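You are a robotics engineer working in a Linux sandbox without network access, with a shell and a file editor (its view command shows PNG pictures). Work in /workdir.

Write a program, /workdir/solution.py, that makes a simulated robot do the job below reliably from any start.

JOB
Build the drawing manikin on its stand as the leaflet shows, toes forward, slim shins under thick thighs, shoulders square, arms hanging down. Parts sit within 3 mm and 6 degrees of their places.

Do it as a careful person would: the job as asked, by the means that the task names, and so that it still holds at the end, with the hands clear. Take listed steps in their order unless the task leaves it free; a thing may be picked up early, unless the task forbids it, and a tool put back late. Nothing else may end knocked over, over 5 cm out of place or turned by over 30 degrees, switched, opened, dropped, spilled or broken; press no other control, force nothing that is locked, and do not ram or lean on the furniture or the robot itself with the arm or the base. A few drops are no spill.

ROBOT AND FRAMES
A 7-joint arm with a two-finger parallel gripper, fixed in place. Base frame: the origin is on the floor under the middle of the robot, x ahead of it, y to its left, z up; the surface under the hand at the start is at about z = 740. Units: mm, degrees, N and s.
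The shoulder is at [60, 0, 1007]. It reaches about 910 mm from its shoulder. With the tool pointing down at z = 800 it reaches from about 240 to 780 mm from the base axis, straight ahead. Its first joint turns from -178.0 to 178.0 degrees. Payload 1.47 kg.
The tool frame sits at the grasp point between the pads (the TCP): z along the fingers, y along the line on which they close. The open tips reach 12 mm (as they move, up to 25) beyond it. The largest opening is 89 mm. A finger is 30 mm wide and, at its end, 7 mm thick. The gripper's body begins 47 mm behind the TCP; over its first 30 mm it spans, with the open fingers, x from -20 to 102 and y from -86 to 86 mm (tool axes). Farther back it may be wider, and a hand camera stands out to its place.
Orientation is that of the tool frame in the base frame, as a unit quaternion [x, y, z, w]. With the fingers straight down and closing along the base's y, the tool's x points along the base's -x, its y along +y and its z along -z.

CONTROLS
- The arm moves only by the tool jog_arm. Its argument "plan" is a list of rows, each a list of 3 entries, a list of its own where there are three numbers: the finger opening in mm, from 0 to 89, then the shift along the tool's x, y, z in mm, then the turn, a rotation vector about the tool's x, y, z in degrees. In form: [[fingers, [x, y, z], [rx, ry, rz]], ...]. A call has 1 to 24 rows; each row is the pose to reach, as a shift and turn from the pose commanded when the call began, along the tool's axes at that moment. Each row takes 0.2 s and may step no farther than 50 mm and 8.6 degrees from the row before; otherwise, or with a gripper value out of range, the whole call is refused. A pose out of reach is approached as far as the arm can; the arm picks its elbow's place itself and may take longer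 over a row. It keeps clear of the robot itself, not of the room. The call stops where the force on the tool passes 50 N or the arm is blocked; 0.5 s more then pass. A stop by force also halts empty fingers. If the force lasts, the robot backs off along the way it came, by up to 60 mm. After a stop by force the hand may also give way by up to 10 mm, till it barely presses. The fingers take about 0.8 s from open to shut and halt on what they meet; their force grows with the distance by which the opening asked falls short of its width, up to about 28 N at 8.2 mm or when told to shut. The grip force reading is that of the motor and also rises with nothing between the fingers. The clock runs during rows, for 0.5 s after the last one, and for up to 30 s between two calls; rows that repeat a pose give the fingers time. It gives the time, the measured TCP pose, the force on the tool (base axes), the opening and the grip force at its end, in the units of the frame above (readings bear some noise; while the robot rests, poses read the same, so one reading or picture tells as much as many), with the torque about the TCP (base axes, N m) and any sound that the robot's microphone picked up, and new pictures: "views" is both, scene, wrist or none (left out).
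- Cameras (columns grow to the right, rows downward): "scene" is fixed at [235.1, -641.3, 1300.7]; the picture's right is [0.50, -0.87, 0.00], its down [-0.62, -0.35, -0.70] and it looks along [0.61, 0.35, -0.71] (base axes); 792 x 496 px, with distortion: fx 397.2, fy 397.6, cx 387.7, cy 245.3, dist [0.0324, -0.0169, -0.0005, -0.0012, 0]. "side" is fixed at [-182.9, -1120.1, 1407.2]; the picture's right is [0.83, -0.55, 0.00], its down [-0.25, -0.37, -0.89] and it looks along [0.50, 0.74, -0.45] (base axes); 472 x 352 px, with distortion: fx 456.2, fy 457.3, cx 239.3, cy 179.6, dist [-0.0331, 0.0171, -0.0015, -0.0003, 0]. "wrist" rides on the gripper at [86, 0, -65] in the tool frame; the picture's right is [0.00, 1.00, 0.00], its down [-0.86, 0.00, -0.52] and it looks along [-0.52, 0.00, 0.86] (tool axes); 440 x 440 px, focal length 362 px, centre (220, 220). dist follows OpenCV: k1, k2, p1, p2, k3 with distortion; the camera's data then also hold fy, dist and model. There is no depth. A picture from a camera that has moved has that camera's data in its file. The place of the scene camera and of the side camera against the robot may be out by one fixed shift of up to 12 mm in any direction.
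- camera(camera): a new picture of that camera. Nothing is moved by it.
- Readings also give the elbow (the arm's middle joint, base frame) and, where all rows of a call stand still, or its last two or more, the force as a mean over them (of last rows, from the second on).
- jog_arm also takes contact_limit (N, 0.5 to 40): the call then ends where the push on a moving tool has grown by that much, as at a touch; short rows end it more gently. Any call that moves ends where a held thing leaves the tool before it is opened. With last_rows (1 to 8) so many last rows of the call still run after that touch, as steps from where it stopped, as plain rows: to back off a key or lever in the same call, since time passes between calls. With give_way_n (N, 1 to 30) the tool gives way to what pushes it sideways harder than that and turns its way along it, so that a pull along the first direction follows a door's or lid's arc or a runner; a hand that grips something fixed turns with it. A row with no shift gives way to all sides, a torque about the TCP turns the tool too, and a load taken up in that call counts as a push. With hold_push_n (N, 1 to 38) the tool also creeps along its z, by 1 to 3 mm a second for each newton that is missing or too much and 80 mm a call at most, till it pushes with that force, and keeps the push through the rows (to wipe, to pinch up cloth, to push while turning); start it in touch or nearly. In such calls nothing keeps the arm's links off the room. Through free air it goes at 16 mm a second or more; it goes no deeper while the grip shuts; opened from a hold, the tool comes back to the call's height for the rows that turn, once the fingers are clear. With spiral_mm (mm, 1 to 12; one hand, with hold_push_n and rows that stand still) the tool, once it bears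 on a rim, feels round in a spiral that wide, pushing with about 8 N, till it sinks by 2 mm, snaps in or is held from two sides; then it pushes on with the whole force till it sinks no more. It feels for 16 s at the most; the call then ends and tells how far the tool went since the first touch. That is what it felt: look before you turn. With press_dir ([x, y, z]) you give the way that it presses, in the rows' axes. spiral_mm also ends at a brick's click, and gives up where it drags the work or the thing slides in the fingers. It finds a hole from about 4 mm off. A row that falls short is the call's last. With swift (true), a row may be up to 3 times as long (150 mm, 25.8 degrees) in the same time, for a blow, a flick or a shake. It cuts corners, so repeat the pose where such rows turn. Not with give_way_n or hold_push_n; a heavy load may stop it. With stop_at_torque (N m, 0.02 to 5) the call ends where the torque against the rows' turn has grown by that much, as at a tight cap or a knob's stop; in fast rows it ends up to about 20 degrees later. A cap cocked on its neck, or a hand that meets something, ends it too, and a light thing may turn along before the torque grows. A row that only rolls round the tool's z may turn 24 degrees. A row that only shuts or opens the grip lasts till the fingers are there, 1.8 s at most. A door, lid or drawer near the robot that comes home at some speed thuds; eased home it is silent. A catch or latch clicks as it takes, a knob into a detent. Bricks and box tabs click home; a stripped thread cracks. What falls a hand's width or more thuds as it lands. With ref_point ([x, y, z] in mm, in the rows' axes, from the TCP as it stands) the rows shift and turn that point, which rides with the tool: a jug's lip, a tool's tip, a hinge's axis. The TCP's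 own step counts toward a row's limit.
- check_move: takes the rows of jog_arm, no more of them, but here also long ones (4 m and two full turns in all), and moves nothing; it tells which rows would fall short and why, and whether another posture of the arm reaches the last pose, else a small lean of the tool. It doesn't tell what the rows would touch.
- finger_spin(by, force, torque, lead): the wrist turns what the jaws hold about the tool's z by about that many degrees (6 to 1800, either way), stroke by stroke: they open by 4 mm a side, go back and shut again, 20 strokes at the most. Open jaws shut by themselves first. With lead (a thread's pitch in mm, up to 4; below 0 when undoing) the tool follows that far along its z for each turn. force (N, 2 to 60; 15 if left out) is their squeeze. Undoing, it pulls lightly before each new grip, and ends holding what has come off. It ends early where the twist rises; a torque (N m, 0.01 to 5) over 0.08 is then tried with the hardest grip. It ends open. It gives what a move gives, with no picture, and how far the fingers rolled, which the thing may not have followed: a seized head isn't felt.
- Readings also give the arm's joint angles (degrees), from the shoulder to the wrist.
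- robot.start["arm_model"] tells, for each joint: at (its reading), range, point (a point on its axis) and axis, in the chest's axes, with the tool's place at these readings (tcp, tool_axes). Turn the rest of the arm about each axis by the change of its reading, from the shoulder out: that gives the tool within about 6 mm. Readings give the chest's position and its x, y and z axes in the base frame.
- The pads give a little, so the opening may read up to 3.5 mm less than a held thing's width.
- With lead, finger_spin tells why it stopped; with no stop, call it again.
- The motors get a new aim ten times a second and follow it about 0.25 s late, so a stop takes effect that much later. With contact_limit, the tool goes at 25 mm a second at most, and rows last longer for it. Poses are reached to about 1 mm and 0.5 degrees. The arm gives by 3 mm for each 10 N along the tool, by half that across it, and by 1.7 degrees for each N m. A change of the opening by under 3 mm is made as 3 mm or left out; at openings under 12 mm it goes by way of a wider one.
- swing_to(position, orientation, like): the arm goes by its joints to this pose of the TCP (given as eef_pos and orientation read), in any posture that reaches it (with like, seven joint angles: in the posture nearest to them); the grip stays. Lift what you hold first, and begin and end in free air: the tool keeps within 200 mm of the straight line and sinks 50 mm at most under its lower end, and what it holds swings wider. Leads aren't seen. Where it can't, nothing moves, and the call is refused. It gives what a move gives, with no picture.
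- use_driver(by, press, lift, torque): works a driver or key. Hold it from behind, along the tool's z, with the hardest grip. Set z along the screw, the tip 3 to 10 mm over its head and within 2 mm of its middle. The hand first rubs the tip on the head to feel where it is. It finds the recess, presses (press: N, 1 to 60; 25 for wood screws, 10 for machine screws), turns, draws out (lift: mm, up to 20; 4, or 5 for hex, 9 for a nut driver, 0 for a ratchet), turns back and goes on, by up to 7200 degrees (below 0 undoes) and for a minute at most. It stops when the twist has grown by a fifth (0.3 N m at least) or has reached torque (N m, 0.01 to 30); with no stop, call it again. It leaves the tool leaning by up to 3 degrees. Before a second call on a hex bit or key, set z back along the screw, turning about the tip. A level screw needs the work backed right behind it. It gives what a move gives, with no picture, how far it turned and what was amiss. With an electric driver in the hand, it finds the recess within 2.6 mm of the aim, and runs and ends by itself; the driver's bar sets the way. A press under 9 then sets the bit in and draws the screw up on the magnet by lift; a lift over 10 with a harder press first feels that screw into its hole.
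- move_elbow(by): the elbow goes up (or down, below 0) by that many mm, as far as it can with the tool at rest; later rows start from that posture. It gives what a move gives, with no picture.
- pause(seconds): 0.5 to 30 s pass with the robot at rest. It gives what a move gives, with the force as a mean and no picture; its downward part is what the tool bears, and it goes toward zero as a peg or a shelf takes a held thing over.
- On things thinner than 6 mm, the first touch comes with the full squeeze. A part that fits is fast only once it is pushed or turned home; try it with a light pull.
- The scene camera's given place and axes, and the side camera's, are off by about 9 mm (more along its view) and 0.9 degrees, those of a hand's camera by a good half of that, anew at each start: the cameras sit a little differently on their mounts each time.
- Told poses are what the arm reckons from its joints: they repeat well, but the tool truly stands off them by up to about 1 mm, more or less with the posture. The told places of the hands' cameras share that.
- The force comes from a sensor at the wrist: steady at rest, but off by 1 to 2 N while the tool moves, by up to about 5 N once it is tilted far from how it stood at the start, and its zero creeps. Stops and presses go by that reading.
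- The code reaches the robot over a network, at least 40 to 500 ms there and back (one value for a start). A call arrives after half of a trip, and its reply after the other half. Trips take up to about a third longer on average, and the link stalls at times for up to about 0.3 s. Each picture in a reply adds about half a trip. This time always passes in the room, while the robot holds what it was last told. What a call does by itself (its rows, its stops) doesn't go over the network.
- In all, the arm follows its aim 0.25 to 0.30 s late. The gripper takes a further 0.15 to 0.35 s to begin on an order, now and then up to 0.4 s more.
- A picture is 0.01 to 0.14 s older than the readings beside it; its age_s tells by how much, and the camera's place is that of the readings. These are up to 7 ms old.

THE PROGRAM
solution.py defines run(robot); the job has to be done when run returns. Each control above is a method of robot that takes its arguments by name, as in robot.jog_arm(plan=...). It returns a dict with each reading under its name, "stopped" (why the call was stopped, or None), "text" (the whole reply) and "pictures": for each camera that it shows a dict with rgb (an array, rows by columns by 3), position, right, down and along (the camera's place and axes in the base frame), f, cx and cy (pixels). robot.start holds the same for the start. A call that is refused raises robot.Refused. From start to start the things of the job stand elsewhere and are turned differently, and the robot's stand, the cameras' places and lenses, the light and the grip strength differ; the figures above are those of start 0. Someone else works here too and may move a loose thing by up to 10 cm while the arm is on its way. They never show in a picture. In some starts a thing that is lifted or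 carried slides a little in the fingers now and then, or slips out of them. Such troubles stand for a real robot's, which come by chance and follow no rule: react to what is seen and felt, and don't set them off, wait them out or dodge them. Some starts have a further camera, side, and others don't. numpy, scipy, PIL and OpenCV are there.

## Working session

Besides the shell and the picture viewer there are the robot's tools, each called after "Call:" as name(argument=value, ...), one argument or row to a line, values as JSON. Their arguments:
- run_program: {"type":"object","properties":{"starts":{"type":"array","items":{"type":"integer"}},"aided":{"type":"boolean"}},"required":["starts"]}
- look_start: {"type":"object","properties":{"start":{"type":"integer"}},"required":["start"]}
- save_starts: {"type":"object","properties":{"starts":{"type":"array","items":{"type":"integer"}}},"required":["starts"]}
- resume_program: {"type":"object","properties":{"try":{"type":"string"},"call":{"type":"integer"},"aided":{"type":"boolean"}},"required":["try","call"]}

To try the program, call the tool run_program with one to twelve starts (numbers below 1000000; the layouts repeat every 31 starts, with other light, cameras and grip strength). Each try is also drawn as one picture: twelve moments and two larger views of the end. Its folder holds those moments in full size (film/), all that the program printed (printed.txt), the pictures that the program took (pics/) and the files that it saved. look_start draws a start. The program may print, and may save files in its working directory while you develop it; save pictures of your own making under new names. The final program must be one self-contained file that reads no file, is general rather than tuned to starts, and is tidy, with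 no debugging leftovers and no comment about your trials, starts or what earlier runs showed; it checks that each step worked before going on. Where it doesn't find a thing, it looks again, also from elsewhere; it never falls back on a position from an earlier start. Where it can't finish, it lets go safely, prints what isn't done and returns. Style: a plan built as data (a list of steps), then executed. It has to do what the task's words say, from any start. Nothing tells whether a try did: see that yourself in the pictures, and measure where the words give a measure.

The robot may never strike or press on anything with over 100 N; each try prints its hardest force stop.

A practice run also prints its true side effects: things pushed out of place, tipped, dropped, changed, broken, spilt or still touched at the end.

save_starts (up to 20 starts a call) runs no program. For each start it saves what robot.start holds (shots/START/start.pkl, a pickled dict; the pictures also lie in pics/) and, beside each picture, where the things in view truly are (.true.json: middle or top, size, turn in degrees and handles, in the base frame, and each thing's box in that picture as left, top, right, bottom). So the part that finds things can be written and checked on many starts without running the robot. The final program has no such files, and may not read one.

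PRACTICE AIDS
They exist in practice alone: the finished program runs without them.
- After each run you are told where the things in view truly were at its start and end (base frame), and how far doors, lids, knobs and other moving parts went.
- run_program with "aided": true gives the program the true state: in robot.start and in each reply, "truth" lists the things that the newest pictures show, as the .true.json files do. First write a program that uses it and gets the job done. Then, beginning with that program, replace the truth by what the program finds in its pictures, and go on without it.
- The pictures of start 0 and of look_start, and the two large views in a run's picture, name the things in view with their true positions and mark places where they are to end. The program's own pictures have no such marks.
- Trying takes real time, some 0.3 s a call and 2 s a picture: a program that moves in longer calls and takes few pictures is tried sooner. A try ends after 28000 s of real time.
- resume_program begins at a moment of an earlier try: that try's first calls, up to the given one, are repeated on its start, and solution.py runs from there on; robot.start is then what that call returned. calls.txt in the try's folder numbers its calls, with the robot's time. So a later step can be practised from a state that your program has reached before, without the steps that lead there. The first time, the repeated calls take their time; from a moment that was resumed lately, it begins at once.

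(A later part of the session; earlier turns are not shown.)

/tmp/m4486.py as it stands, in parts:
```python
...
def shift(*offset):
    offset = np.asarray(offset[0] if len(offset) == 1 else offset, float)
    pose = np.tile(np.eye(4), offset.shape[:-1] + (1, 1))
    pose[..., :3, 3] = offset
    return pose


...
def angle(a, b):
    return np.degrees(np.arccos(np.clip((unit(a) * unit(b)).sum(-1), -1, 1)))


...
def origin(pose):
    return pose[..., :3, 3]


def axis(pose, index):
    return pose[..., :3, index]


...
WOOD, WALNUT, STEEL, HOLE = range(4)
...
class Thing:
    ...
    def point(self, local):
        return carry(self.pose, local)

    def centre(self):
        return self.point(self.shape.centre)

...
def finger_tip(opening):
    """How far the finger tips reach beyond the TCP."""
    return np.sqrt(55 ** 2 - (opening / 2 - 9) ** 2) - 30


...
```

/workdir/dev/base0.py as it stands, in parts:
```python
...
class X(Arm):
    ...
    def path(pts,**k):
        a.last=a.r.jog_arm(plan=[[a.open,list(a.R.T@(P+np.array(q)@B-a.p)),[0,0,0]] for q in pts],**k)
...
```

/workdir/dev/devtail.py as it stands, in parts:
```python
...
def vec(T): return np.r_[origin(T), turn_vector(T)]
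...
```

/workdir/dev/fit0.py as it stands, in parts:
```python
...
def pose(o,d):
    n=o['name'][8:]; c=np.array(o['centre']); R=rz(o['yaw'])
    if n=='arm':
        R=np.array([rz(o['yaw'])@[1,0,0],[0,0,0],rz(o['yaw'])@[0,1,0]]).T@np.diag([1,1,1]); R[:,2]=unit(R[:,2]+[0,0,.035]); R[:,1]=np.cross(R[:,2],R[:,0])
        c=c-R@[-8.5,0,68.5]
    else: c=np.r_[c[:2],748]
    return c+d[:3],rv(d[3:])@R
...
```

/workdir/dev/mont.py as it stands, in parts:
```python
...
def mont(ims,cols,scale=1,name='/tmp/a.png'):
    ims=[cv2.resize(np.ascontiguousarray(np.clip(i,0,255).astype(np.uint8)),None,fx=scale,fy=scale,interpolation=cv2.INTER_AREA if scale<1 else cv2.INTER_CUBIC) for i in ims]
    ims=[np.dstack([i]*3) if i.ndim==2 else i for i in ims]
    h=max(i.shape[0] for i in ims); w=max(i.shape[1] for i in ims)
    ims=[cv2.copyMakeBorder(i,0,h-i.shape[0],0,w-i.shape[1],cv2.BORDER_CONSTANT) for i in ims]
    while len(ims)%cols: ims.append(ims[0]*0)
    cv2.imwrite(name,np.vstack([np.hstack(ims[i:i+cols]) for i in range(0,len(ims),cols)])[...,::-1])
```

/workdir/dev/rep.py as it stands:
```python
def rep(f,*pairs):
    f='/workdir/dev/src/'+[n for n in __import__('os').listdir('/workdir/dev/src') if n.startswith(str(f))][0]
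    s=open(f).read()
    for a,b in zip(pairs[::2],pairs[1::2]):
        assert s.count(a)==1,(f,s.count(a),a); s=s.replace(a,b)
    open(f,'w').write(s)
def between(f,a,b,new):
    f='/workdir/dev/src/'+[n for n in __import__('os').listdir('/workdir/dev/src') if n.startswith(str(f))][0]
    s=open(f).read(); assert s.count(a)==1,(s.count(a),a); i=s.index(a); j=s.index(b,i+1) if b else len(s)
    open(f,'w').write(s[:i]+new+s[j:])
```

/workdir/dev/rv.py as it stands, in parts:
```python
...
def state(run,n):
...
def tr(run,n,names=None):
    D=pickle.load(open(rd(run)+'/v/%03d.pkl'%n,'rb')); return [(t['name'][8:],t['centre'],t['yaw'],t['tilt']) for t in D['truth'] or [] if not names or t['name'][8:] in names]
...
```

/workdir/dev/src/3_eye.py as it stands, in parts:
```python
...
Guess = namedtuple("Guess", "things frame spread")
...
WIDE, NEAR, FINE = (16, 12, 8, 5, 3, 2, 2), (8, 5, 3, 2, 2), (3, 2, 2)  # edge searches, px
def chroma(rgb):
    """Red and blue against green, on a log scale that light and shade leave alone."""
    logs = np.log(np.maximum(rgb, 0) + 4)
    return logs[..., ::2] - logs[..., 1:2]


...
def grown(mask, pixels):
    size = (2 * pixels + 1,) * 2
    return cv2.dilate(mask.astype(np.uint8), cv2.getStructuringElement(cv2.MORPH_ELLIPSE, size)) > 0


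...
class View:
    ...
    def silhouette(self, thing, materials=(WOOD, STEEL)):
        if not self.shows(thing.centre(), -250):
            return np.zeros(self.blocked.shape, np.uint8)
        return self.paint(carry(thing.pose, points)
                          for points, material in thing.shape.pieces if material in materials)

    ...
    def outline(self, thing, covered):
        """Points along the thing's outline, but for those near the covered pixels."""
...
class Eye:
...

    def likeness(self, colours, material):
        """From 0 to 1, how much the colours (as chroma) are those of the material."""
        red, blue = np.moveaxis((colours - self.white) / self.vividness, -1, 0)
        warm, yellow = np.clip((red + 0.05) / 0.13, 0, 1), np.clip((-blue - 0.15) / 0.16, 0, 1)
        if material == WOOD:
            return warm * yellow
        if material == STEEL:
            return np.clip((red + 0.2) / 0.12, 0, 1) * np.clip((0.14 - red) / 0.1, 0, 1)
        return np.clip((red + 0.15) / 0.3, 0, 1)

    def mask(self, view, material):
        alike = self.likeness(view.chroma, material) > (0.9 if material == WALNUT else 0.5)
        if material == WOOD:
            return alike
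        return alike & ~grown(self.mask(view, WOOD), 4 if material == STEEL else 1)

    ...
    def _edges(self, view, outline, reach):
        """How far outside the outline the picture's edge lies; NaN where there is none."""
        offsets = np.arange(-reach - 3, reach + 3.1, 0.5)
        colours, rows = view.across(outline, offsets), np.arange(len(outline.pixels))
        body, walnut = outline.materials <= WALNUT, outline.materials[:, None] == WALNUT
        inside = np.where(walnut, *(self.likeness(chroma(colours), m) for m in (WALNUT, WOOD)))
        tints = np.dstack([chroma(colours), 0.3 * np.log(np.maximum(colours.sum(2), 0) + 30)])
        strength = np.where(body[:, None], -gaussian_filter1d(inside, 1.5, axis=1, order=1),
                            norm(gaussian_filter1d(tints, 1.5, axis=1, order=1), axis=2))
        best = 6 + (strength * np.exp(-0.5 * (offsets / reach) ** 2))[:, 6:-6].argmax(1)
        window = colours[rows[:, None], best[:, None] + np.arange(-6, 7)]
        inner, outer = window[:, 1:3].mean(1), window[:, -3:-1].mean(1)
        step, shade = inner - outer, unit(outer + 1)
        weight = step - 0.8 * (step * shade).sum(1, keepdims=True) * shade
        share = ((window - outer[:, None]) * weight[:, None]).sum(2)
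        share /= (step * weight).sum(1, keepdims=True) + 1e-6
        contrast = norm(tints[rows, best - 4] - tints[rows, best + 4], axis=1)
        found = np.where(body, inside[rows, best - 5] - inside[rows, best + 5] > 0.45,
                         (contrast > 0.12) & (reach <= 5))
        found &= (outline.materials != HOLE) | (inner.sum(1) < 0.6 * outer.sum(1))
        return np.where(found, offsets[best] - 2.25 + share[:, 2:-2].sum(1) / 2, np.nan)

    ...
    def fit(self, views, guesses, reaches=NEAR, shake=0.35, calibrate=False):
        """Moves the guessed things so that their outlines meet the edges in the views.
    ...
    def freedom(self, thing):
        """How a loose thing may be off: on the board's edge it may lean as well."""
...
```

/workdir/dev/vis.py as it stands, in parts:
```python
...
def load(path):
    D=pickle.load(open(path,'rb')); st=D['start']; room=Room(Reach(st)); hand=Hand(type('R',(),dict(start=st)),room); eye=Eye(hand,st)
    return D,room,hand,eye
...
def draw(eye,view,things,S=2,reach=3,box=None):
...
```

```bash
cd /workdir/runs; grep -v "patch\|filled" 022_start0/notes.txt | cut -c1-230 | head -70; echo;  grep -v "patch\|filled" 022_start2/notes.txt | cut -c1-230 | head -70
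```

```text
   0   0 STEP overview
 118  14 stock [-6.32 -1.2  -8.36 -0.71 -0.24  0.01] [ 439.06 -122.87  749.  ] [ 455.86 -176.4   748.86    0.      0.     93.85] () (stand)
 118  14 STEP stand
 119  14 turn 50
 153  15 take stand 0 0 [ -0.     0.    48.19 127.28 127.28  -0.  ] [ 0.37  0.13 -0.29] 1.00 384.00
 164  15 width 45.90 [0.16 0.17 0.34]
 211  19 stand [ 1.02 -0.63  0.03 -0.    0.   -0.25] 0.97 0.57
 211  19 STEP left foot
 231  20 take foot 50.93 0 [  -0.     -0.     27.99 -127.28  127.28    0.  ] [0.14 0.47 0.09] 0.96 74.00
 240  20 width 20.50 [ 0.31 -0.33  0.39]
 261  21 load foot [0.54 0.15 3.8  0.09 9.55 1.31] 0.65 60.00
 267  22 load foot [-0.62  0.23  1.07  0.   -0.54  0.64] 0.64 61.00
 273  23 load foot [-0.35  0.03  0.27 -0.18 -0.75 -0.54] 0.60 53.00
 273  23 sight 3 ((stand [ 0. -0.  0. -0. -0. -0.] 0.99 888.00))
 273  23 pins [ 0.  0. 30.] 0
 283  23 peck [0. 0.] [-0.05 -0.56 -8.39]
 294  23 seat [-0.52  0.6  20.71]
 301  24 load foot [-0.2  -0.02  0.02 -0.13 -0.41  0.26] 0.45 62.00
 301  24 seated [ 0.1   0.16 20.84  0.53  0.16 -0.44]
 313  25 load foot [ 0.13 -0.02 -0.05 -0.01  0.28 -0.2 ] 0.71 62.00
 320  26 load foot [ 0.    0.28 -0.08 -0.09 -0.36 -0.28] 0.66 61.00
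 325  27 load foot [-0.22 -0.09 -0.24 -0.06  0.11 -0.91] 0.64 53.00
 325  27 sight 3 ((stand [ 0. -0. -0. -0.  0. -0.] 0.98 889.00))
 325  27 pins [ 0.  0. 30.] 0
 336  27 peck [0. 0.] [ 0.34 -0.07 -8.26]
 346  27 seat [ 0.38 -0.06 21.02]
 351  28 load foot [ 0.54 -0.04  0.21 -0.04 -0.06  0.6 ] 0.48 61.00
 351  28 seated [ 0.38 -0.24 20.74 -0.15 -0.02 -0.76]
 363  29 load foot [-0.28  0.1   0.05 -0.08  0.26 -0.1 ] 0.61 61.00
 370  30 load foot [-0.2   0.23  0.09 -0.05 -0.08 -0.53] 0.69 62.00
 377  31 load foot [ 0.21 -0.08 -0.14 -0.13 -0.31  0.21] 0.68 53.00
 377  31 sight 3 ((stand [ 0.  0.  0. -0. -0. -0.] 0.98 890.00))
 377  31 pins [ 0.  0. 30.] 0
 389  31 peck [0. 0.] [ 0.32 -0.42 -9.14]
 404  31 seat [ 0.56 -0.34 20.76]
 413  32 load foot [ 0.22 -0.    0.16  0.19 -1.88  0.25] 0.34 61.00
 413  32 seated [ 0.73  0.47 20.6   1.91 -0.14 -0.08]
 424  32 TROUBLE the left foot does not go on its pin
 434  33 load foot [ 0.06  0.05  0.04 -0.13  1.59  0.52] 0.76 50.00
 473  33 STEP overview
 617  47 stock [-6.32 -1.2  -8.36 -0.71 -0.24  0.01] [ 439.06 -122.87  749.  ] [ 455.42 -174.12  748.81   -0.      0.    -37.6 ] () (stand)
 617  47 STEP left foot
 672  48 take foot 36.74 7.50 [ -0.     0.    28.89 127.28 127.28  -0.  ] [-0.    0.36  0.02] 0.91 64.00
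 685  48 width 20.50 [ 0.18  0.25 -0.16]
 707  49 load foot [-1.4  -0.38  0.71 -0.44 -2.68  0.95] 0.57 37.00
 715  50 load foot [ 0.14 -0.12  0.25 -0.18  0.41 -0.08] 0.55 38.00
 721  51 load foot [-0.17  0.01 -0.04 -0.06  0.   -0.06] 0.54 37.00
 722  51 sight 3 ((stand [ 0.  0.  0. -0.  0.  0.] 0.96 1058.00))
 722  51 pins [ 0.  0. 30.] 0
 733  51 peck [0. 0.] [ 0.89 -0.41 -3.27]
 745  51 peck [1.7 0. ] [ 0.09  0.29 -3.17]
 757  51 peck [0.85 1.47] [-1.36 -0.39 -3.07]
 768  51 peck [-0.85  1.47] [ 0.24  0.41 -3.37]
 779  51 peck [-1.7  0. ] [-0.01 -0.11 -3.87]
 789  51 peck [-0.85 -1.47] [ 0.24 -0.04 -8.17]
 804  51 seat [-0.64 -1.51 21.03]
 812  52 load foot [-0.33 -0.22 -0.28 -0.09  3.84 -0.05] 0.74 27.00
 812  52 seated [ 0.21 -1.07 21.22  4.    0.37 -0.59]
 825  53 load foot [-1.17 -0.    0.4   0.2  -0.13 -0.86] 0.58 36.00
 831  54 load foot [ 0.52  0.12  0.07 -0.2  -0.38 -0.37] 0.56 36.00
 837  55 load foot [ 0.07  0.21 -0.21 -0.1  -0.12  0.07] 0.56 36.00
 837  55 sight 3 ((stand [ 0. -0.  0.  0. -0.  0.] 0.96 1066.00))
 837  55 pins [ 0.  0. 30.] 0
 848  55 peck [0. 0.] [-0.23 -0.2  -3.97]
 859  55 peck [1.7 0. ] [ 0.87  0.   -4.07]
 869  55 peck [0.85 1.47] [-0.08 -0.27 -4.07]
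 879  55 peck [-0.85  1.47] [ 0.02  0.23 -4.47]
 888  55 peck [-1.7  0. ] [-0.03 -0.2  -4.87]
 901  55 peck [-0.85 -1.47] [-0.08 -0.22 -9.17]
 918  55 seat [-0.77 -1.59 20.32]

   0   0 STEP overview
 104  14 stock [-6.01  1.86  1.23  0.16  0.16  0.34] [426.47 273.95 749.  ] [618.26 105.83 748.23   0.     0.   154.7 ] () (stand)
 104  14 STEP stand
 105  14 turn 0
 105  14 STEP left foot
 140  15 take foot 36.33 7.50 [ -0.     0.    28.89 127.28 127.28  -0.  ] [ 0.33 -0.32 -0.  ] 1.00 67.00
 148  15 width 0.00 [ 0.1  -0.4  -0.01]
 149  15 TROUBLE the fingers missed the foot
 154  15 STEP overview
 251  29 stock [-6.01  1.86  1.23  0.16  0.16  0.34] [426.47 273.95 749.  ] [618.4  105.65 748.39  -0.     0.   -25.74] () (stand)
 251  29 STEP left foot
 286  30 take foot 36.02 7.50 [ -0.     0.    28.89 127.28 127.28  -0.  ] [ 0.39 -0.29 -0.01] 0.99 67.00
 297  30 width 20.40 [ 0.26  0.2  -0.2 ]
 315  31 load foot [ 1.    0.57  2.27  0.39 -0.45  2.07] 0.68 40.00
 320  32 load foot [ 0.29  0.03 -0.11 -0.03 -0.38 -0.07] 0.58 48.00
 324  33 load foot [ 0.19  0.18 -0.07  0.11 -0.23  0.31] 0.59 46.00
 324  33 sight 3 ((stand [ 0.  0.  0. -0. -0. -0.] 0.96 1031.00))
 324  33 pins [ 0.  0. 30.] 0
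 333  33 peck [0. 0.] [ 0.    0.08 -3.73]
 340  33 peck [1.7 0. ] [-0.3   0.08 -3.83]
 348  33 peck [0.85 1.47] [ 0.15  0.61 -3.93]
 355  33 peck [-0.85  1.47] [-0.25  0.01 -3.93]
 363  33 peck [-1.7  0. ] [ 0.7  -0.92 -5.13]
 372  33 peck [-0.85 -1.47] [-0.25  0.95 -5.33]
 379  33 peck [ 0.85 -1.47] [ 0.05  0.25 -4.13]
 391  34 load foot [-0.93 -0.24  0.58  0.48  1.68 -0.33] 0.66 38.00
 397  35 load foot [ 0.13  0.05 -0.32 -0.28 -0.26 -0.2 ] 0.59 44.00
 404  36 load foot [ 0.02  0.28 -0.03  0.19 -0.02  0.08] 0.55 42.00
 404  36 sight 3 ((stand [ 0. -0.  0. -0.  0.  0.] 0.97 1029.00))
 404  36 pins [ 0.  0. 30.] 0
 421  36 peck [0. 0.] [ 0.24  0.26 -4.19]
 434  36 peck [1.7 0. ] [ 0.14  0.36 -4.19]
 445  36 peck [0.85 1.47] [-0.01 -0.01 -4.29]
 456  36 peck [-0.85  1.47] [-0.31 -0.71 -4.29]
 467  36 peck [-1.7  0. ] [-0.36  0.06 -4.59]
 479  36 peck [-0.85 -1.47] [-0.31 -0.27 -5.99]
 490  36 peck [ 0.85 -1.47] [ 0.09  0.63 -4.29]
 501  36 peck [3.2 0. ] [ 0.04 -0.04 -4.49]
 511  36 peck [2.59 1.88] [ 0.05 -0.42 -4.49]
 522  36 peck [0.99 3.04] [ 0.15  0.72 -4.69]
 533  36 peck [-0.99  3.04] [-0.07  0.02 -4.99]
 544  36 peck [-2.59  1.88] [ 0.03  0.18 -4.79]
 556  36 peck [-3.2  0. ] [ 0.14 -0.14 -4.99]
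 569  36 peck [-2.59 -1.88] [ 1.03 -0.26 -6.89]
 582  36 peck [-0.99 -3.04] [-0.07 -0.5  -5.49]
 590  36 peck [ 0.99 -3.04] [-0.65  0.   -5.29]
 601  36 peck [ 2.59 -1.88] [ 0.35  0.44 -5.09]
 613  37 load foot [-1.67 -0.46 -1.17  0.33  4.95 -0.6 ] 0.63 35.00
 620  38 load foot [ 0.8   0.2   0.   -0.11  0.14  0.99] 0.56 39.00
 625  39 load foot [-0.21 -0.33 -0.19  0.15  0.17 -0.15] 0.57 40.00
 625  39 sight 3 ((stand [ 0.  0.  0. -0.  0. -0.] 0.97 1035.00))
 625  39 pins [ 0.  0. 30.] 0
 637  39 peck [0. 0.] [ 0.08  0.76 -4.25]
 647  39 peck [1.7 0. ] [-0.52 -0.44 -4.25]
 656  39 peck [0.85 1.47] [-0.07  0.59 -3.85]
 667  39 peck [-0.85  1.47] [ 0.73 -0.31 -3.65]
 677  39 peck [-1.7  0. ] [ 0.08 -0.34 -3.85]
 685  39 peck [-0.85 -1.47] [ 0.33 -0.26 -4.05]
 696  39 peck [ 0.85 -1.47] [-0.27 -0.16 -4.15]
 706  39 peck [3.2 0. ] [ 0.08  0.26 -3.85]
 716  39 peck [2.59 1.88] [-0.11  0.38 -4.15]
 725  39 peck [0.99 3.04] [ 0.09 -0.48 -4.25]
 734  39 peck [-0.99  3.04] [ 0.07 -0.18 -4.05]
 743  39 peck [-2.59  1.88] [-0.33  0.08 -4.25]
 753  39 peck [-3.2  0. ] [ 0.68 -0.04 -4.35]
 763  39 peck [-2.59 -1.88] [-0.23  0.34 -4.25]
 774  39 peck [-0.99 -3.04] [ 0.07 -0.29 -4.65]
 784  39 peck [ 0.99 -3.04] [-0.01  0.71 -4.65]
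 795  39 peck [ 2.59 -1.88] [-0.21 -0.46 -4.75]
 804  39 TROUBLE the left foot does not go on its pin
```

```bash
cd /workdir/runs; ls; ls 022_start0; sed -n 60,100p 022_start0/calls.txt | cut -c1-260; ls /workdir/dev /workdir/dev/tmp
```

```text
003_start4
005_start0
006_start0
007_start0
008_start0
009_start0
010_start0
011_start0
012_start0
013_start0
014_start0
015_start0
016_start0
017_start0
018_start0
019_start0
019_start4
020_start1
020_start13
020_start21
020_start3
020_start30
020_start4
020_start8
020_start9
021_start0
022_start0
022_start2
calls.txt
film
film.png
notes.txt
pics
printed.txt
solution.py
start.pkl
v
60 124.4 s jog_arm
61 126.4 s jog_arm
62 130.6 s swing_to
63 131.9 s pause
64 132.1 s camera
65 134.8 s swing_to
66 136.1 s pause
67 136.3 s camera
68 140.2 s swing_to
69 143.9 s swing_to
70 145.1 s pause
71 145.3 s camera
72 148.1 s swing_to
73 149.3 s pause
74 149.5 s camera
75 157.0 s jog_arm
76 159.7 s swing_to
77 162.4 s swing_to
78 163.7 s pause
79 163.9 s camera
80 165.1 s jog_arm
81 169.1 s jog_arm
82 170.7 s jog_arm
83 172.9 s jog_arm
84 176.1 s swing_to
85 179.2 s swing_to
86 180.5 s swing_to
87 181.7 s pause
88 182.0 s camera
89 183.7 s swing_to
90 184.9 s pause
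91 185.2 s camera
92 186.7 s swing_to
93 187.9 s pause
94 188.2 s camera
95 190.1 s jog_arm
96 191.5 s jog_arm
97 193.7 s jog_arm
98 195.4 s jog_arm
99 197.0 s jog_arm
100 198.3 s pause
/workdir/dev:
base0.py
build.py
crop.py
devtail.py
exp0.py
feat0.py
fit0.pkl
fit0.py
kin0.py
lay.py
lib0.py
mont.py
refit.py
rep.py
run1.py
rv.py
shape0.py
shapes.json
shapes_out.json
sheet.py
src
tail2.py
tmp
truth.py
up.py
vis.py

/workdir/dev/tmp:
e1.py
init.py
init1.pkl
init13.pkl
init21.pkl
init3.pkl
init30.pkl
init4.pkl
init8.pkl
init9.pkl
lay.py
lay2.py
survey.py
t1.py
t2.py
t3.py
t4.py
t5.py
t6.py
t7.py
```

```bash
cd /workdir/dev; export OMP_NUM_THREADS=1; python rv.py 022_0 20 21 22 23 24 28 32 33; for n in 23 24 28 32; do python -c "
from rv import *
print(tr('022_0',$n,['foot','stand']))"; done
```

```text
[('stand', [457.0, -175.0, 774.0], 143.0, 0), ('foot', [465.0, -196.0, 856.0], -35.0, 0), ('foot', [404.0, -459.0, 757.0], 100.0, 0)]
[('stand', [457.0, -174.0, 774.0], 143.0, 0), ('foot', [465.0, -196.0, 800.0], -35.0, 9), ('foot', [404.0, -459.0, 757.0], 100.0, 0)]
[('stand', [457.0, -174.0, 774.0], 143.0, 0), ('foot', [465.0, -196.0, 800.0], -37.0, 9), ('foot', [404.0, -459.0, 757.0], 100.0, 0)]
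[('stand', [457.0, -173.0, 774.0], 142.0, 0), ('foot', [465.0, -196.0, 800.0], -37.0, 9), ('foot', [404.0, -459.0, 757.0], 100.0, 0)]
```

View /tmp/a.png

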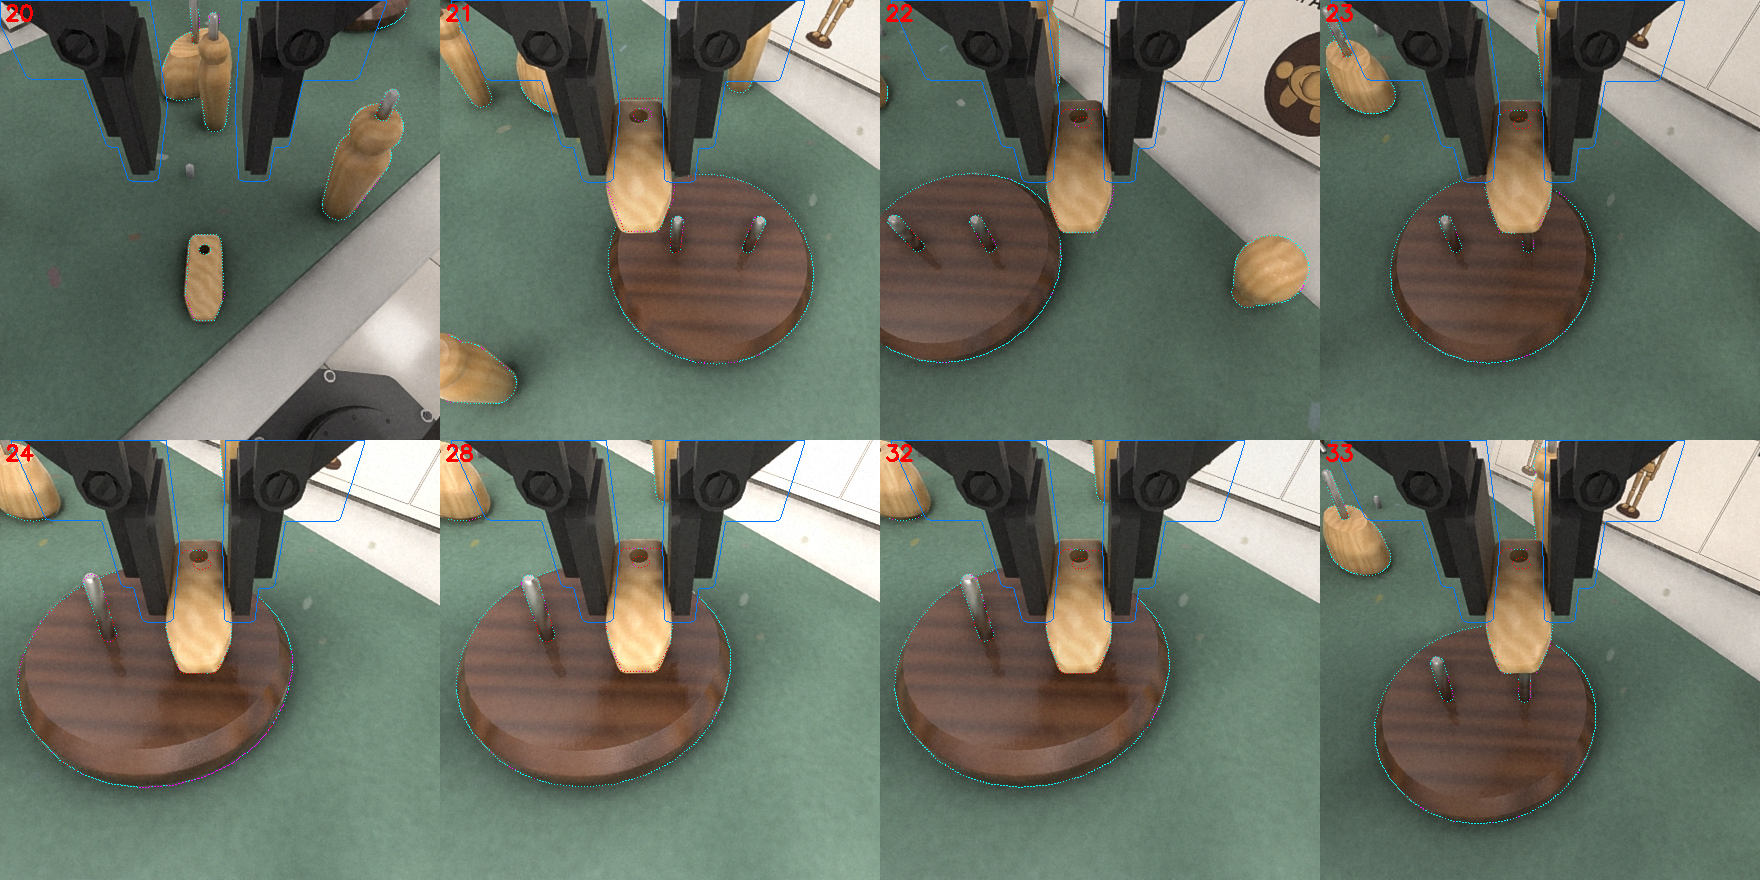

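```bash
cd /workdir/dev; export OMP_NUM_THREADS=1; cat > tmp/t3.py <<'E'
import sys; sys.path.insert(0,'/workdir/dev')
from rv import *
ims=[]
for run,n in (('022_0',21),('022_0',49),('022_2',31)):
    b,v=state(run,n); e=b.scout.eye; t=b.hand.load[0]; print(vec(t.pose),tr(run,n,['foot']), vec(b.hand.load[1]))
    ims.append(draw(e,v,[t],S=4,reach=8,box=600))
for run,n in (('022_0',20),('022_0',48),('022_2',30)):
    b,v=state(run,n); e=b.scout.eye; t=min(b.room.things,key=lambda t:norm((t.centre()-origin(b.hand.pose))[:2])); e.fit([v],[e.freedom(t)]); print(vec(t.pose))
    ims.append(draw(e,v,[t],S=6,reach=3,box=600))
mont(ims,3)
E
python tmp/t3.py
```

```text
[ 427.61 -154.88  848.62   -0.28    0.24  -36.14] [('foot', [421.0, -163.0, 856.0], -35.0, 0), ('foot', [404.0, -459.0, 757.0], 100.0, 0)] [   0.56    0.01   28.38  126.99 -127.24   -0.17]
[ 514.86 -219.12  849.07    0.14    0.33  -37.65] [('foot', [508.0, -228.0, 857.0], -39.0, 0), ('foot', [404.0, -459.0, 757.0], 100.0, 0)] [  -0.3    -0.02   28.73 -127.12 -127.37   -0.25]
[685.51  73.4  848.91  -0.11   0.11 -25.98] [('foot', [337.0, 342.0, 757.0], -108.0, 0), ('foot', [681.0, 64.0, 857.0], -27.0, 0)] [  0.15  -0.    28.69 127.11 127.44   0.06]
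[ 316.91  117.98  749.32   -0.13    0.21 -130.24]
[524.33 175.51 749.17  -0.08  -0.01  -1.73]
[ 349.15  393.12  749.41    0.03    0.05 -172.61]
```

View /tmp/a.png

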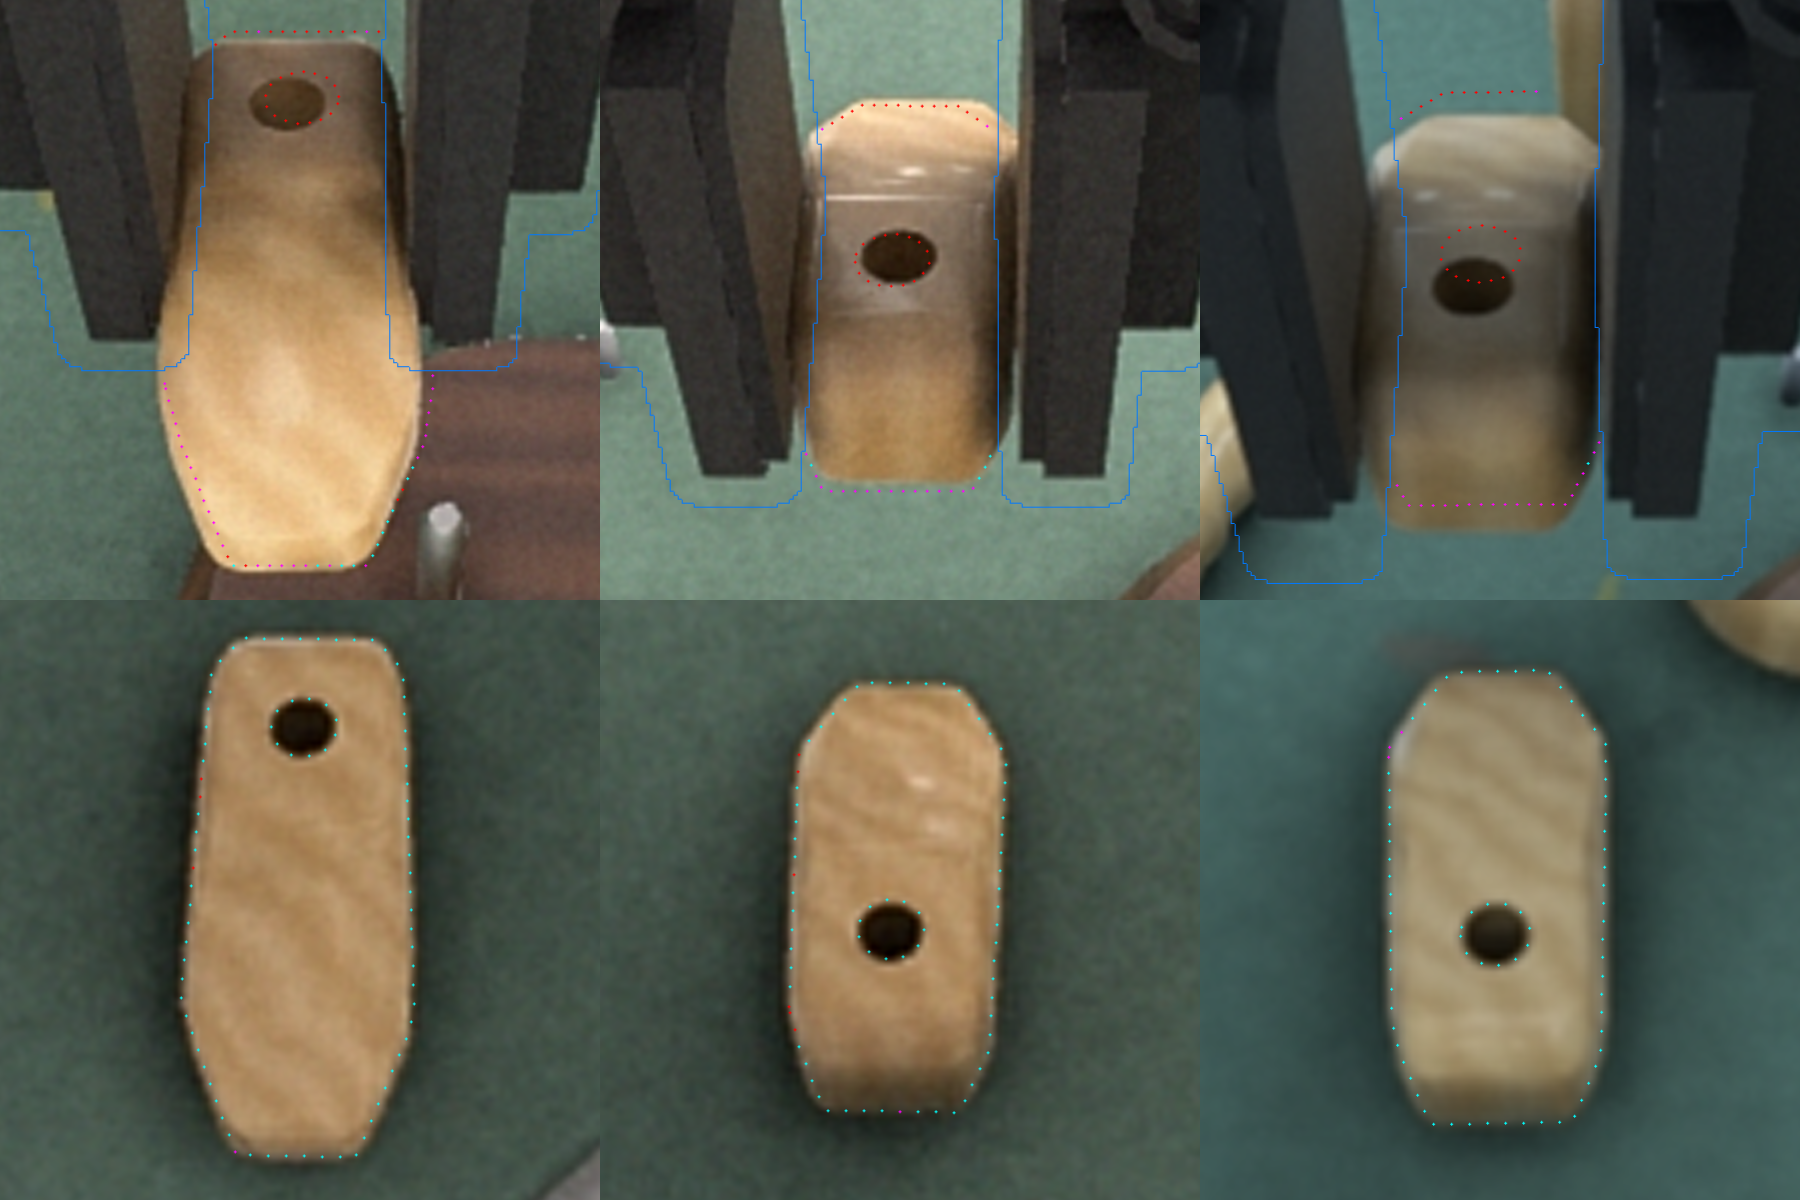

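```bash
cd /workdir/dev; export OMP_NUM_THREADS=1; cat > tmp/e1.py <<'E'
import sys; sys.path.insert(0,'/workdir/dev')
from rep import *
between(3,'    def likeness(self','    def mask(self','''    def likeness(self, colours, material):
        """From 0 to 1, how much the colours (as chroma) are those of the material.

        Wood that mirrors the gripper loses its yellow, and counts half.
        """
        red, blue = np.moveaxis((colours - self.white) / self.vividness, -1, 0)
        if material == WOOD:
            return np.clip((red + 0.05) / 0.13, 0, 1) * np.clip((0.01 - blue) / 0.32, 0.5, 1)
        if material == STEEL:
            return np.clip((red + 0.2) / 0.12, 0, 1) * np.clip((0.14 - red) / 0.1, 0, 1)
        return np.clip((red + 0.15) / 0.3, 0, 1)

''')
rep(3,'''> (0.9 if material == WALNUT else 0.5)
''','''> {WOOD: 0.68, WALNUT: 0.9, STEEL: 0.5}[material]
''')
between(3,'''        body, walnut = outline.materials''','''        best = 6''','''        tints = np.dstack([chroma(colours), 0.3 * np.log(np.maximum(colours.sum(2), 0) + 30)])
        kinds, steel = outline.materials[:, None], outline.materials == STEEL
        inside = np.select([kinds == WOOD, kinds == WALNUT],
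                           [self.likeness(tints[..., :2], kind) for kind in (WOOD, WALNUT)], -4 * tints[..., 2])
        strength = np.where(steel[:, None], norm(gaussian_filter1d(tints, 1.5, axis=1, order=1), axis=2),
                            -gaussian_filter1d(inside, 1.5, axis=1, order=1))
''')
between(3,'''        found = np.where(body''','''        return np.where(found''','''        found = np.where(steel, (contrast > 0.12) & (reach <= 5),
                         inside[rows, best - 5] - inside[rows, best + 5] > 0.35)
''')
E
python tmp/e1.py; cat > tmp/t3.py <<'E'
import sys; sys.path.insert(0,'/workdir/dev')
from rv import *
ims=[]
for run,n0,ns in (('022_0',21,(21,22,23,24,25,26,27,28,32,33)),('022_0',49,(49,50,51,52,53,54,55)),('022_2',31,range(31,41))):
    anchor=state(run,n0)[0].hand.load[1]
    for n in ns:
        b,v=state(run,n); e=b.scout.eye; t=b.hand.load[0]; h=b.hand; t.pose=before=h.pose@anchor
        frame=h.pose@shift(0,0,finger_tip(h.width)-8)
        e.fit([v],[Guess([t],frame,(2,.5,.7,1.5,4,3))],WIDE,shake=.01)
        print(run,n,vec(inv(frame)@t.pose@inv(before)@frame),'%.2f %.2f'%(t.match,t.marks),'tilt %.1f'%angle(axis(t.pose,2),Z),'z %.1f'%t.point(t.shape.box[0].mean(0))[2],[x[1][2:]+[x[3]] for x in tr(run,n,['foot']) if x[1][2]>765])
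        if n in (n0,n0+2): ims.append(draw(e,v,[t],S=3,reach=3,box=450))
mont(ims,3)
E
python tmp/t3.py
```

```text
022_0 21 [ 0.64  1.05  0.28  0.37  1.61 -0.3 ] 0.67 0.63 tilt 2.0 z 856.8 [[856.0, 0]]
022_0 22 [ 0.6   1.34  0.36  0.79  0.75 -0.65] 0.75 0.56 tilt 1.3 z 856.8 [[856.0, 0]]
022_0 23 [ 0.58  1.17  0.32  0.34  0.81 -0.61] 0.70 0.56 tilt 1.2 z 856.7 [[856.0, 0]]
022_0 24 [0.65 1.11 0.05 0.76 1.19 0.21] 0.41 0.63 tilt 7.2 z 800.7 [[800.0, 9]]
022_0 25 [ 0.84  1.06 -0.07  0.46  1.33  0.07] 0.71 0.63 tilt 1.7 z 857.0 [[856.0, 1]]
022_0 26 [ 0.63  1.19  0.15  0.7   0.74 -0.3 ] 0.82 0.48 tilt 1.2 z 856.8 [[856.0, 1]]
022_0 27 [ 0.48  0.77 -0.12  0.4   1.39  0.14] 0.54 0.63 tilt 1.8 z 857.1 [[857.0, 1]]
022_0 28 [ 1.01  0.9  -0.03  0.53  0.68  0.37] 0.39 0.63 tilt 7.1 z 800.5 [[800.0, 9]]
022_0 32 [ 0.55  1.06 -0.08  0.59 -0.38  0.44] 0.36 0.63 tilt 8.2 z 800.3 [[800.0, 9]]
022_0 33 [ 0.93  1.25 -0.03  0.96 -0.69  0.6 ] 0.76 0.63 tilt 8.4 z 846.6 [[847.0, 9]]
022_0 49 [-1.25 -0.43  0.57 -0.53 -0.73  1.02] 0.95 0.63 tilt 0.7 z 856.6 [[857.0, 0]]
022_0 50 [-0.87 -0.5   0.6  -0.61 -0.59  0.95] 0.95 0.63 tilt 0.7 z 856.7 [[857.0, 0]]
022_0 51 [-1.05 -0.49  0.56 -0.49 -0.66  1.19] 0.95 0.63 tilt 0.7 z 856.4 [[857.0, 0]]
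022_0 52 [-1.07 -0.71  0.16 -0.83  1.59  0.32] 0.86 0.63 tilt 4.0 z 797.9 [[798.0, 5]]
022_0 53 [-2.17 -0.66  0.45 -0.56  1.57 -0.21] 0.94 0.63 tilt 1.5 z 855.9 [[857.0, 2]]
022_0 54 [-1.63 -0.54  0.47 -0.63  1.61 -0.09] 0.92 0.63 tilt 1.5 z 856.3 [[857.0, 2]]
022_0 55 [-1.74 -0.31  0.43 -0.68  1.58 -0.06] 0.94 0.63 tilt 1.5 z 856.0 [[857.0, 2]]
022_2 31 [ 2.02  0.55  1.18 -0.55 -0.4  -0.84] 0.95 0.66 tilt 0.7 z 855.8 [[857.0, 0]]
022_2 32 [ 2.28  0.51  1.11 -0.04 -0.63  1.71] 0.93 0.66 tilt 0.8 z 855.1 [[856.0, 0]]
022_2 33 [ 2.3   0.71  1.19  0.19 -0.58  1.65] 0.91 0.66 tilt 0.8 z 855.5 [[856.0, 0]]
022_2 34 [ 1.92  0.46  1.22 -0.49  0.64 -1.54] 0.95 0.64 tilt 0.9 z 855.6 [[857.0, 1]]
022_2 35 [1.88 0.46 1.06 0.13 0.31 1.12] 0.91 0.64 tilt 0.5 z 855.6 [[857.0, 1]]
022_2 36 [1.88 0.75 1.04 0.31 0.37 1.12] 0.91 0.64 tilt 0.6 z 855.4 [[856.0, 1]]
022_2 37 [ 0.01  0.33  0.27  0.06  5.08 -1.14] 1.00 0.64 tilt 4.9 z 854.9 [[857.0, 6]]
022_2 38 [0.75 0.54 0.31 0.13 5.   0.62] 0.98 0.64 tilt 4.8 z 855.1 [[857.0, 6]]
022_2 39 [0.43 0.21 0.23 0.25 5.13 0.37] 0.95 0.64 tilt 4.9 z 855.2 [[857.0, 6]]
022_2 40 [-2.03  0.37  0.16 -1.26 -6.37  1.81] 0.28 -0.59 tilt 12.2 z 851.2 [[838.0, 74]]
```

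View /tmp/a.png

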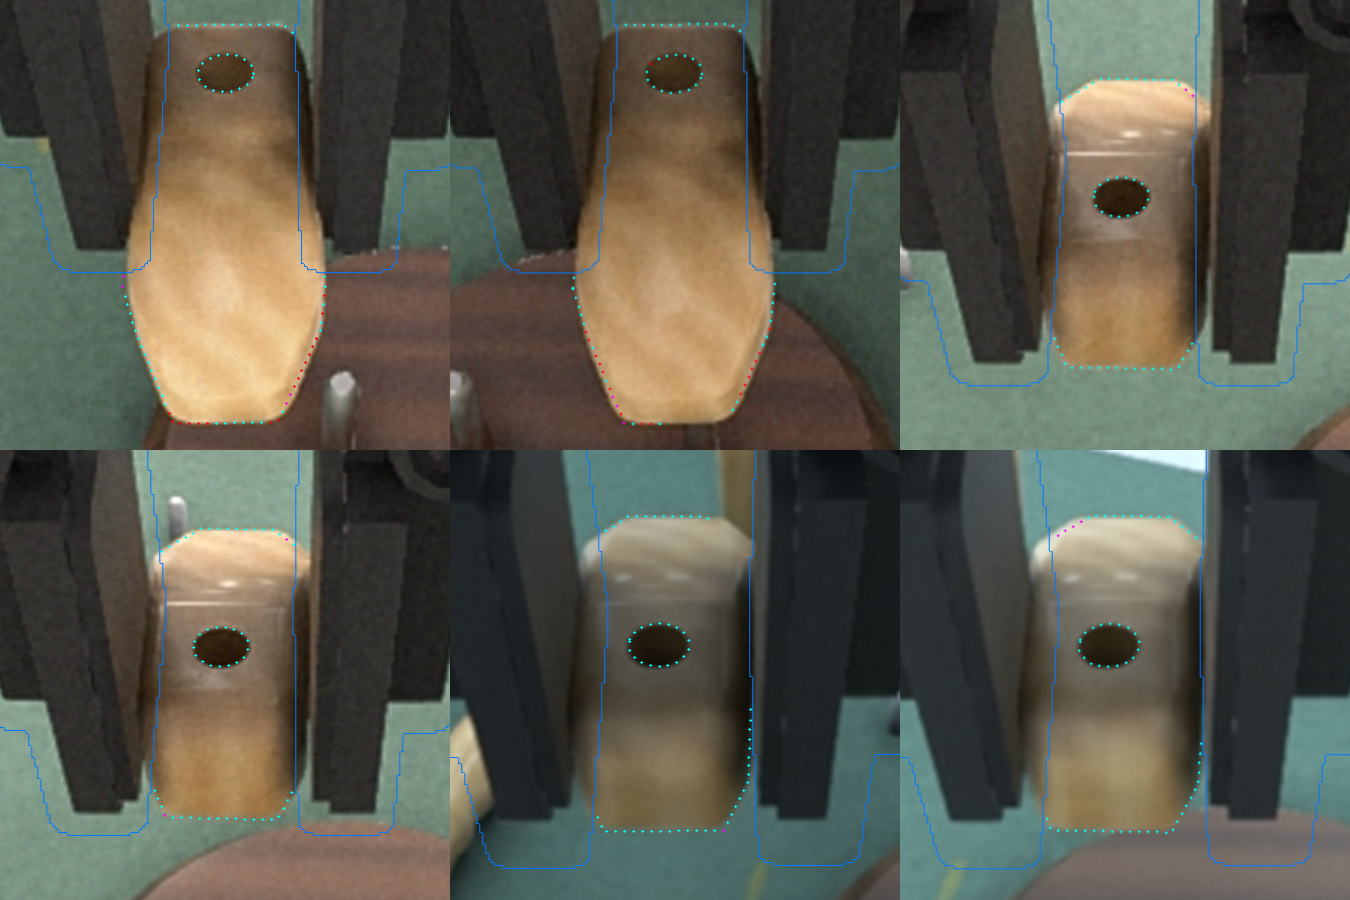

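```bash
cd /workdir/dev; export OMP_NUM_THREADS=1; tail -8 /workdir/runs/022_start2/notes.txt; tail -22 /workdir/runs/022_start2/calls.txt | tr '\n' ';'; cat > tmp/t3.py <<'E'
import sys; sys.path.insert(0,'/workdir/dev')
from rv import *
ims=[]
for n in (39,40):
    b,v=state('022_2',n); ims.append(v.rgb[::-1,::-1])
for run,ns in (('022_0',(11,12,13,14,21,22,23,24,49,50,51,52)),('022_2',(25,26,27,28,29,31,32,33,34,35,36))):
    P=np.zeros((440,440,3))
    for n in ns:
        b,v=state(run,n); e=b.scout.eye
        wood=sum(v.silhouette(t,[WOOD]) for t in b.room.things)>0; wal=v.silhouette(b.room.stand,[WALNUT])>0
        for ch,m in ((0,~grown(~wood|v.blocked,2)),(2,~grown(~wal|wood|v.blocked,2)),(1,~grown(wal|wood|v.blocked,4))):
            c=(v.chroma[m]-e.white)/e.vividness
            H=np.histogram2d(c[:,1],c[:,0],440,[(-1,.4),(-.6,.8)])[0]; P[...,ch]+=H/H.sum()
    P=cv2.GaussianBlur(P,(0,0),1.5); P=255*(P/P.max((0,1)))**.4; P[314,:]=80; P[:,188]=80
    for k in range(0,440,31): P[k+4,184:192]=200; P[310:318,k+2]=200
    ims.append(P); print(e.white,e.vividness)
mont(ims,4)
E
python tmp/t3.py
```

```text
 743  39 peck [-2.59  1.88] [-0.33  0.08 -4.25]
 753  39 peck [-3.2  0. ] [ 0.68 -0.04 -4.35]
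 763  39 peck [-2.59 -1.88] [-0.23  0.34 -4.25]
 774  39 peck [-0.99 -3.04] [ 0.07 -0.29 -4.65]
 784  39 peck [ 0.99 -3.04] [-0.01  0.71 -4.65]
 795  39 peck [ 2.59 -1.88] [-0.21 -0.46 -4.75]
 804  39 TROUBLE the left foot does not go on its pin
 811  40 load foot [-4.78  0.69 -0.44  0.6  15.54 -0.05] 0.66 32.00
254 372.8 s jog_arm;255 373.6 s jog_arm;256 374.6 s jog_arm;257 376.6 s jog_arm;258 377.4 s jog_arm;259 378.1 s jog_arm;260 380.1 s jog_arm;261 380.9 s jog_arm;262 381.7 s jog_arm;263 383.7 s jog_arm;264 384.7 s jog_arm;265 386.7 s jog_arm;266 387.4 s jog_arm;267 388.2 s jog_arm;268 389.3 s pause;269 389.3 s camera;270 391.4 s swing_to;271 395.1 s jog_arm;272 397.4 s jog_arm;273 398.6 s jog_arm;274 400.6 s jog_arm;275 402.2 s jog_arm;[ 0.03 -0.03] 0.9797376
[-0.11  0.05] 1.0206989/workdir/dev/tmp/t3.py:13: RuntimeWarning: invalid value encountered in divide
  H=np.histogram2d(c[:,1],c[:,0],440,[(-1,.4),(-.6,.8)])[0]; P[...,ch]+=H/H.sum()
/workdir/dev/mont.py:3: RuntimeWarning: invalid value encountered in cast
  ims=[cv2.resize(np.ascontiguousarray(np.clip(i,0,255).astype(np.uint8)),None,fx=scale,fy=scale,interpolation=cv2.INTER_AREA if scale<1 else cv2.INTER_CUBIC) for i in ims]
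```

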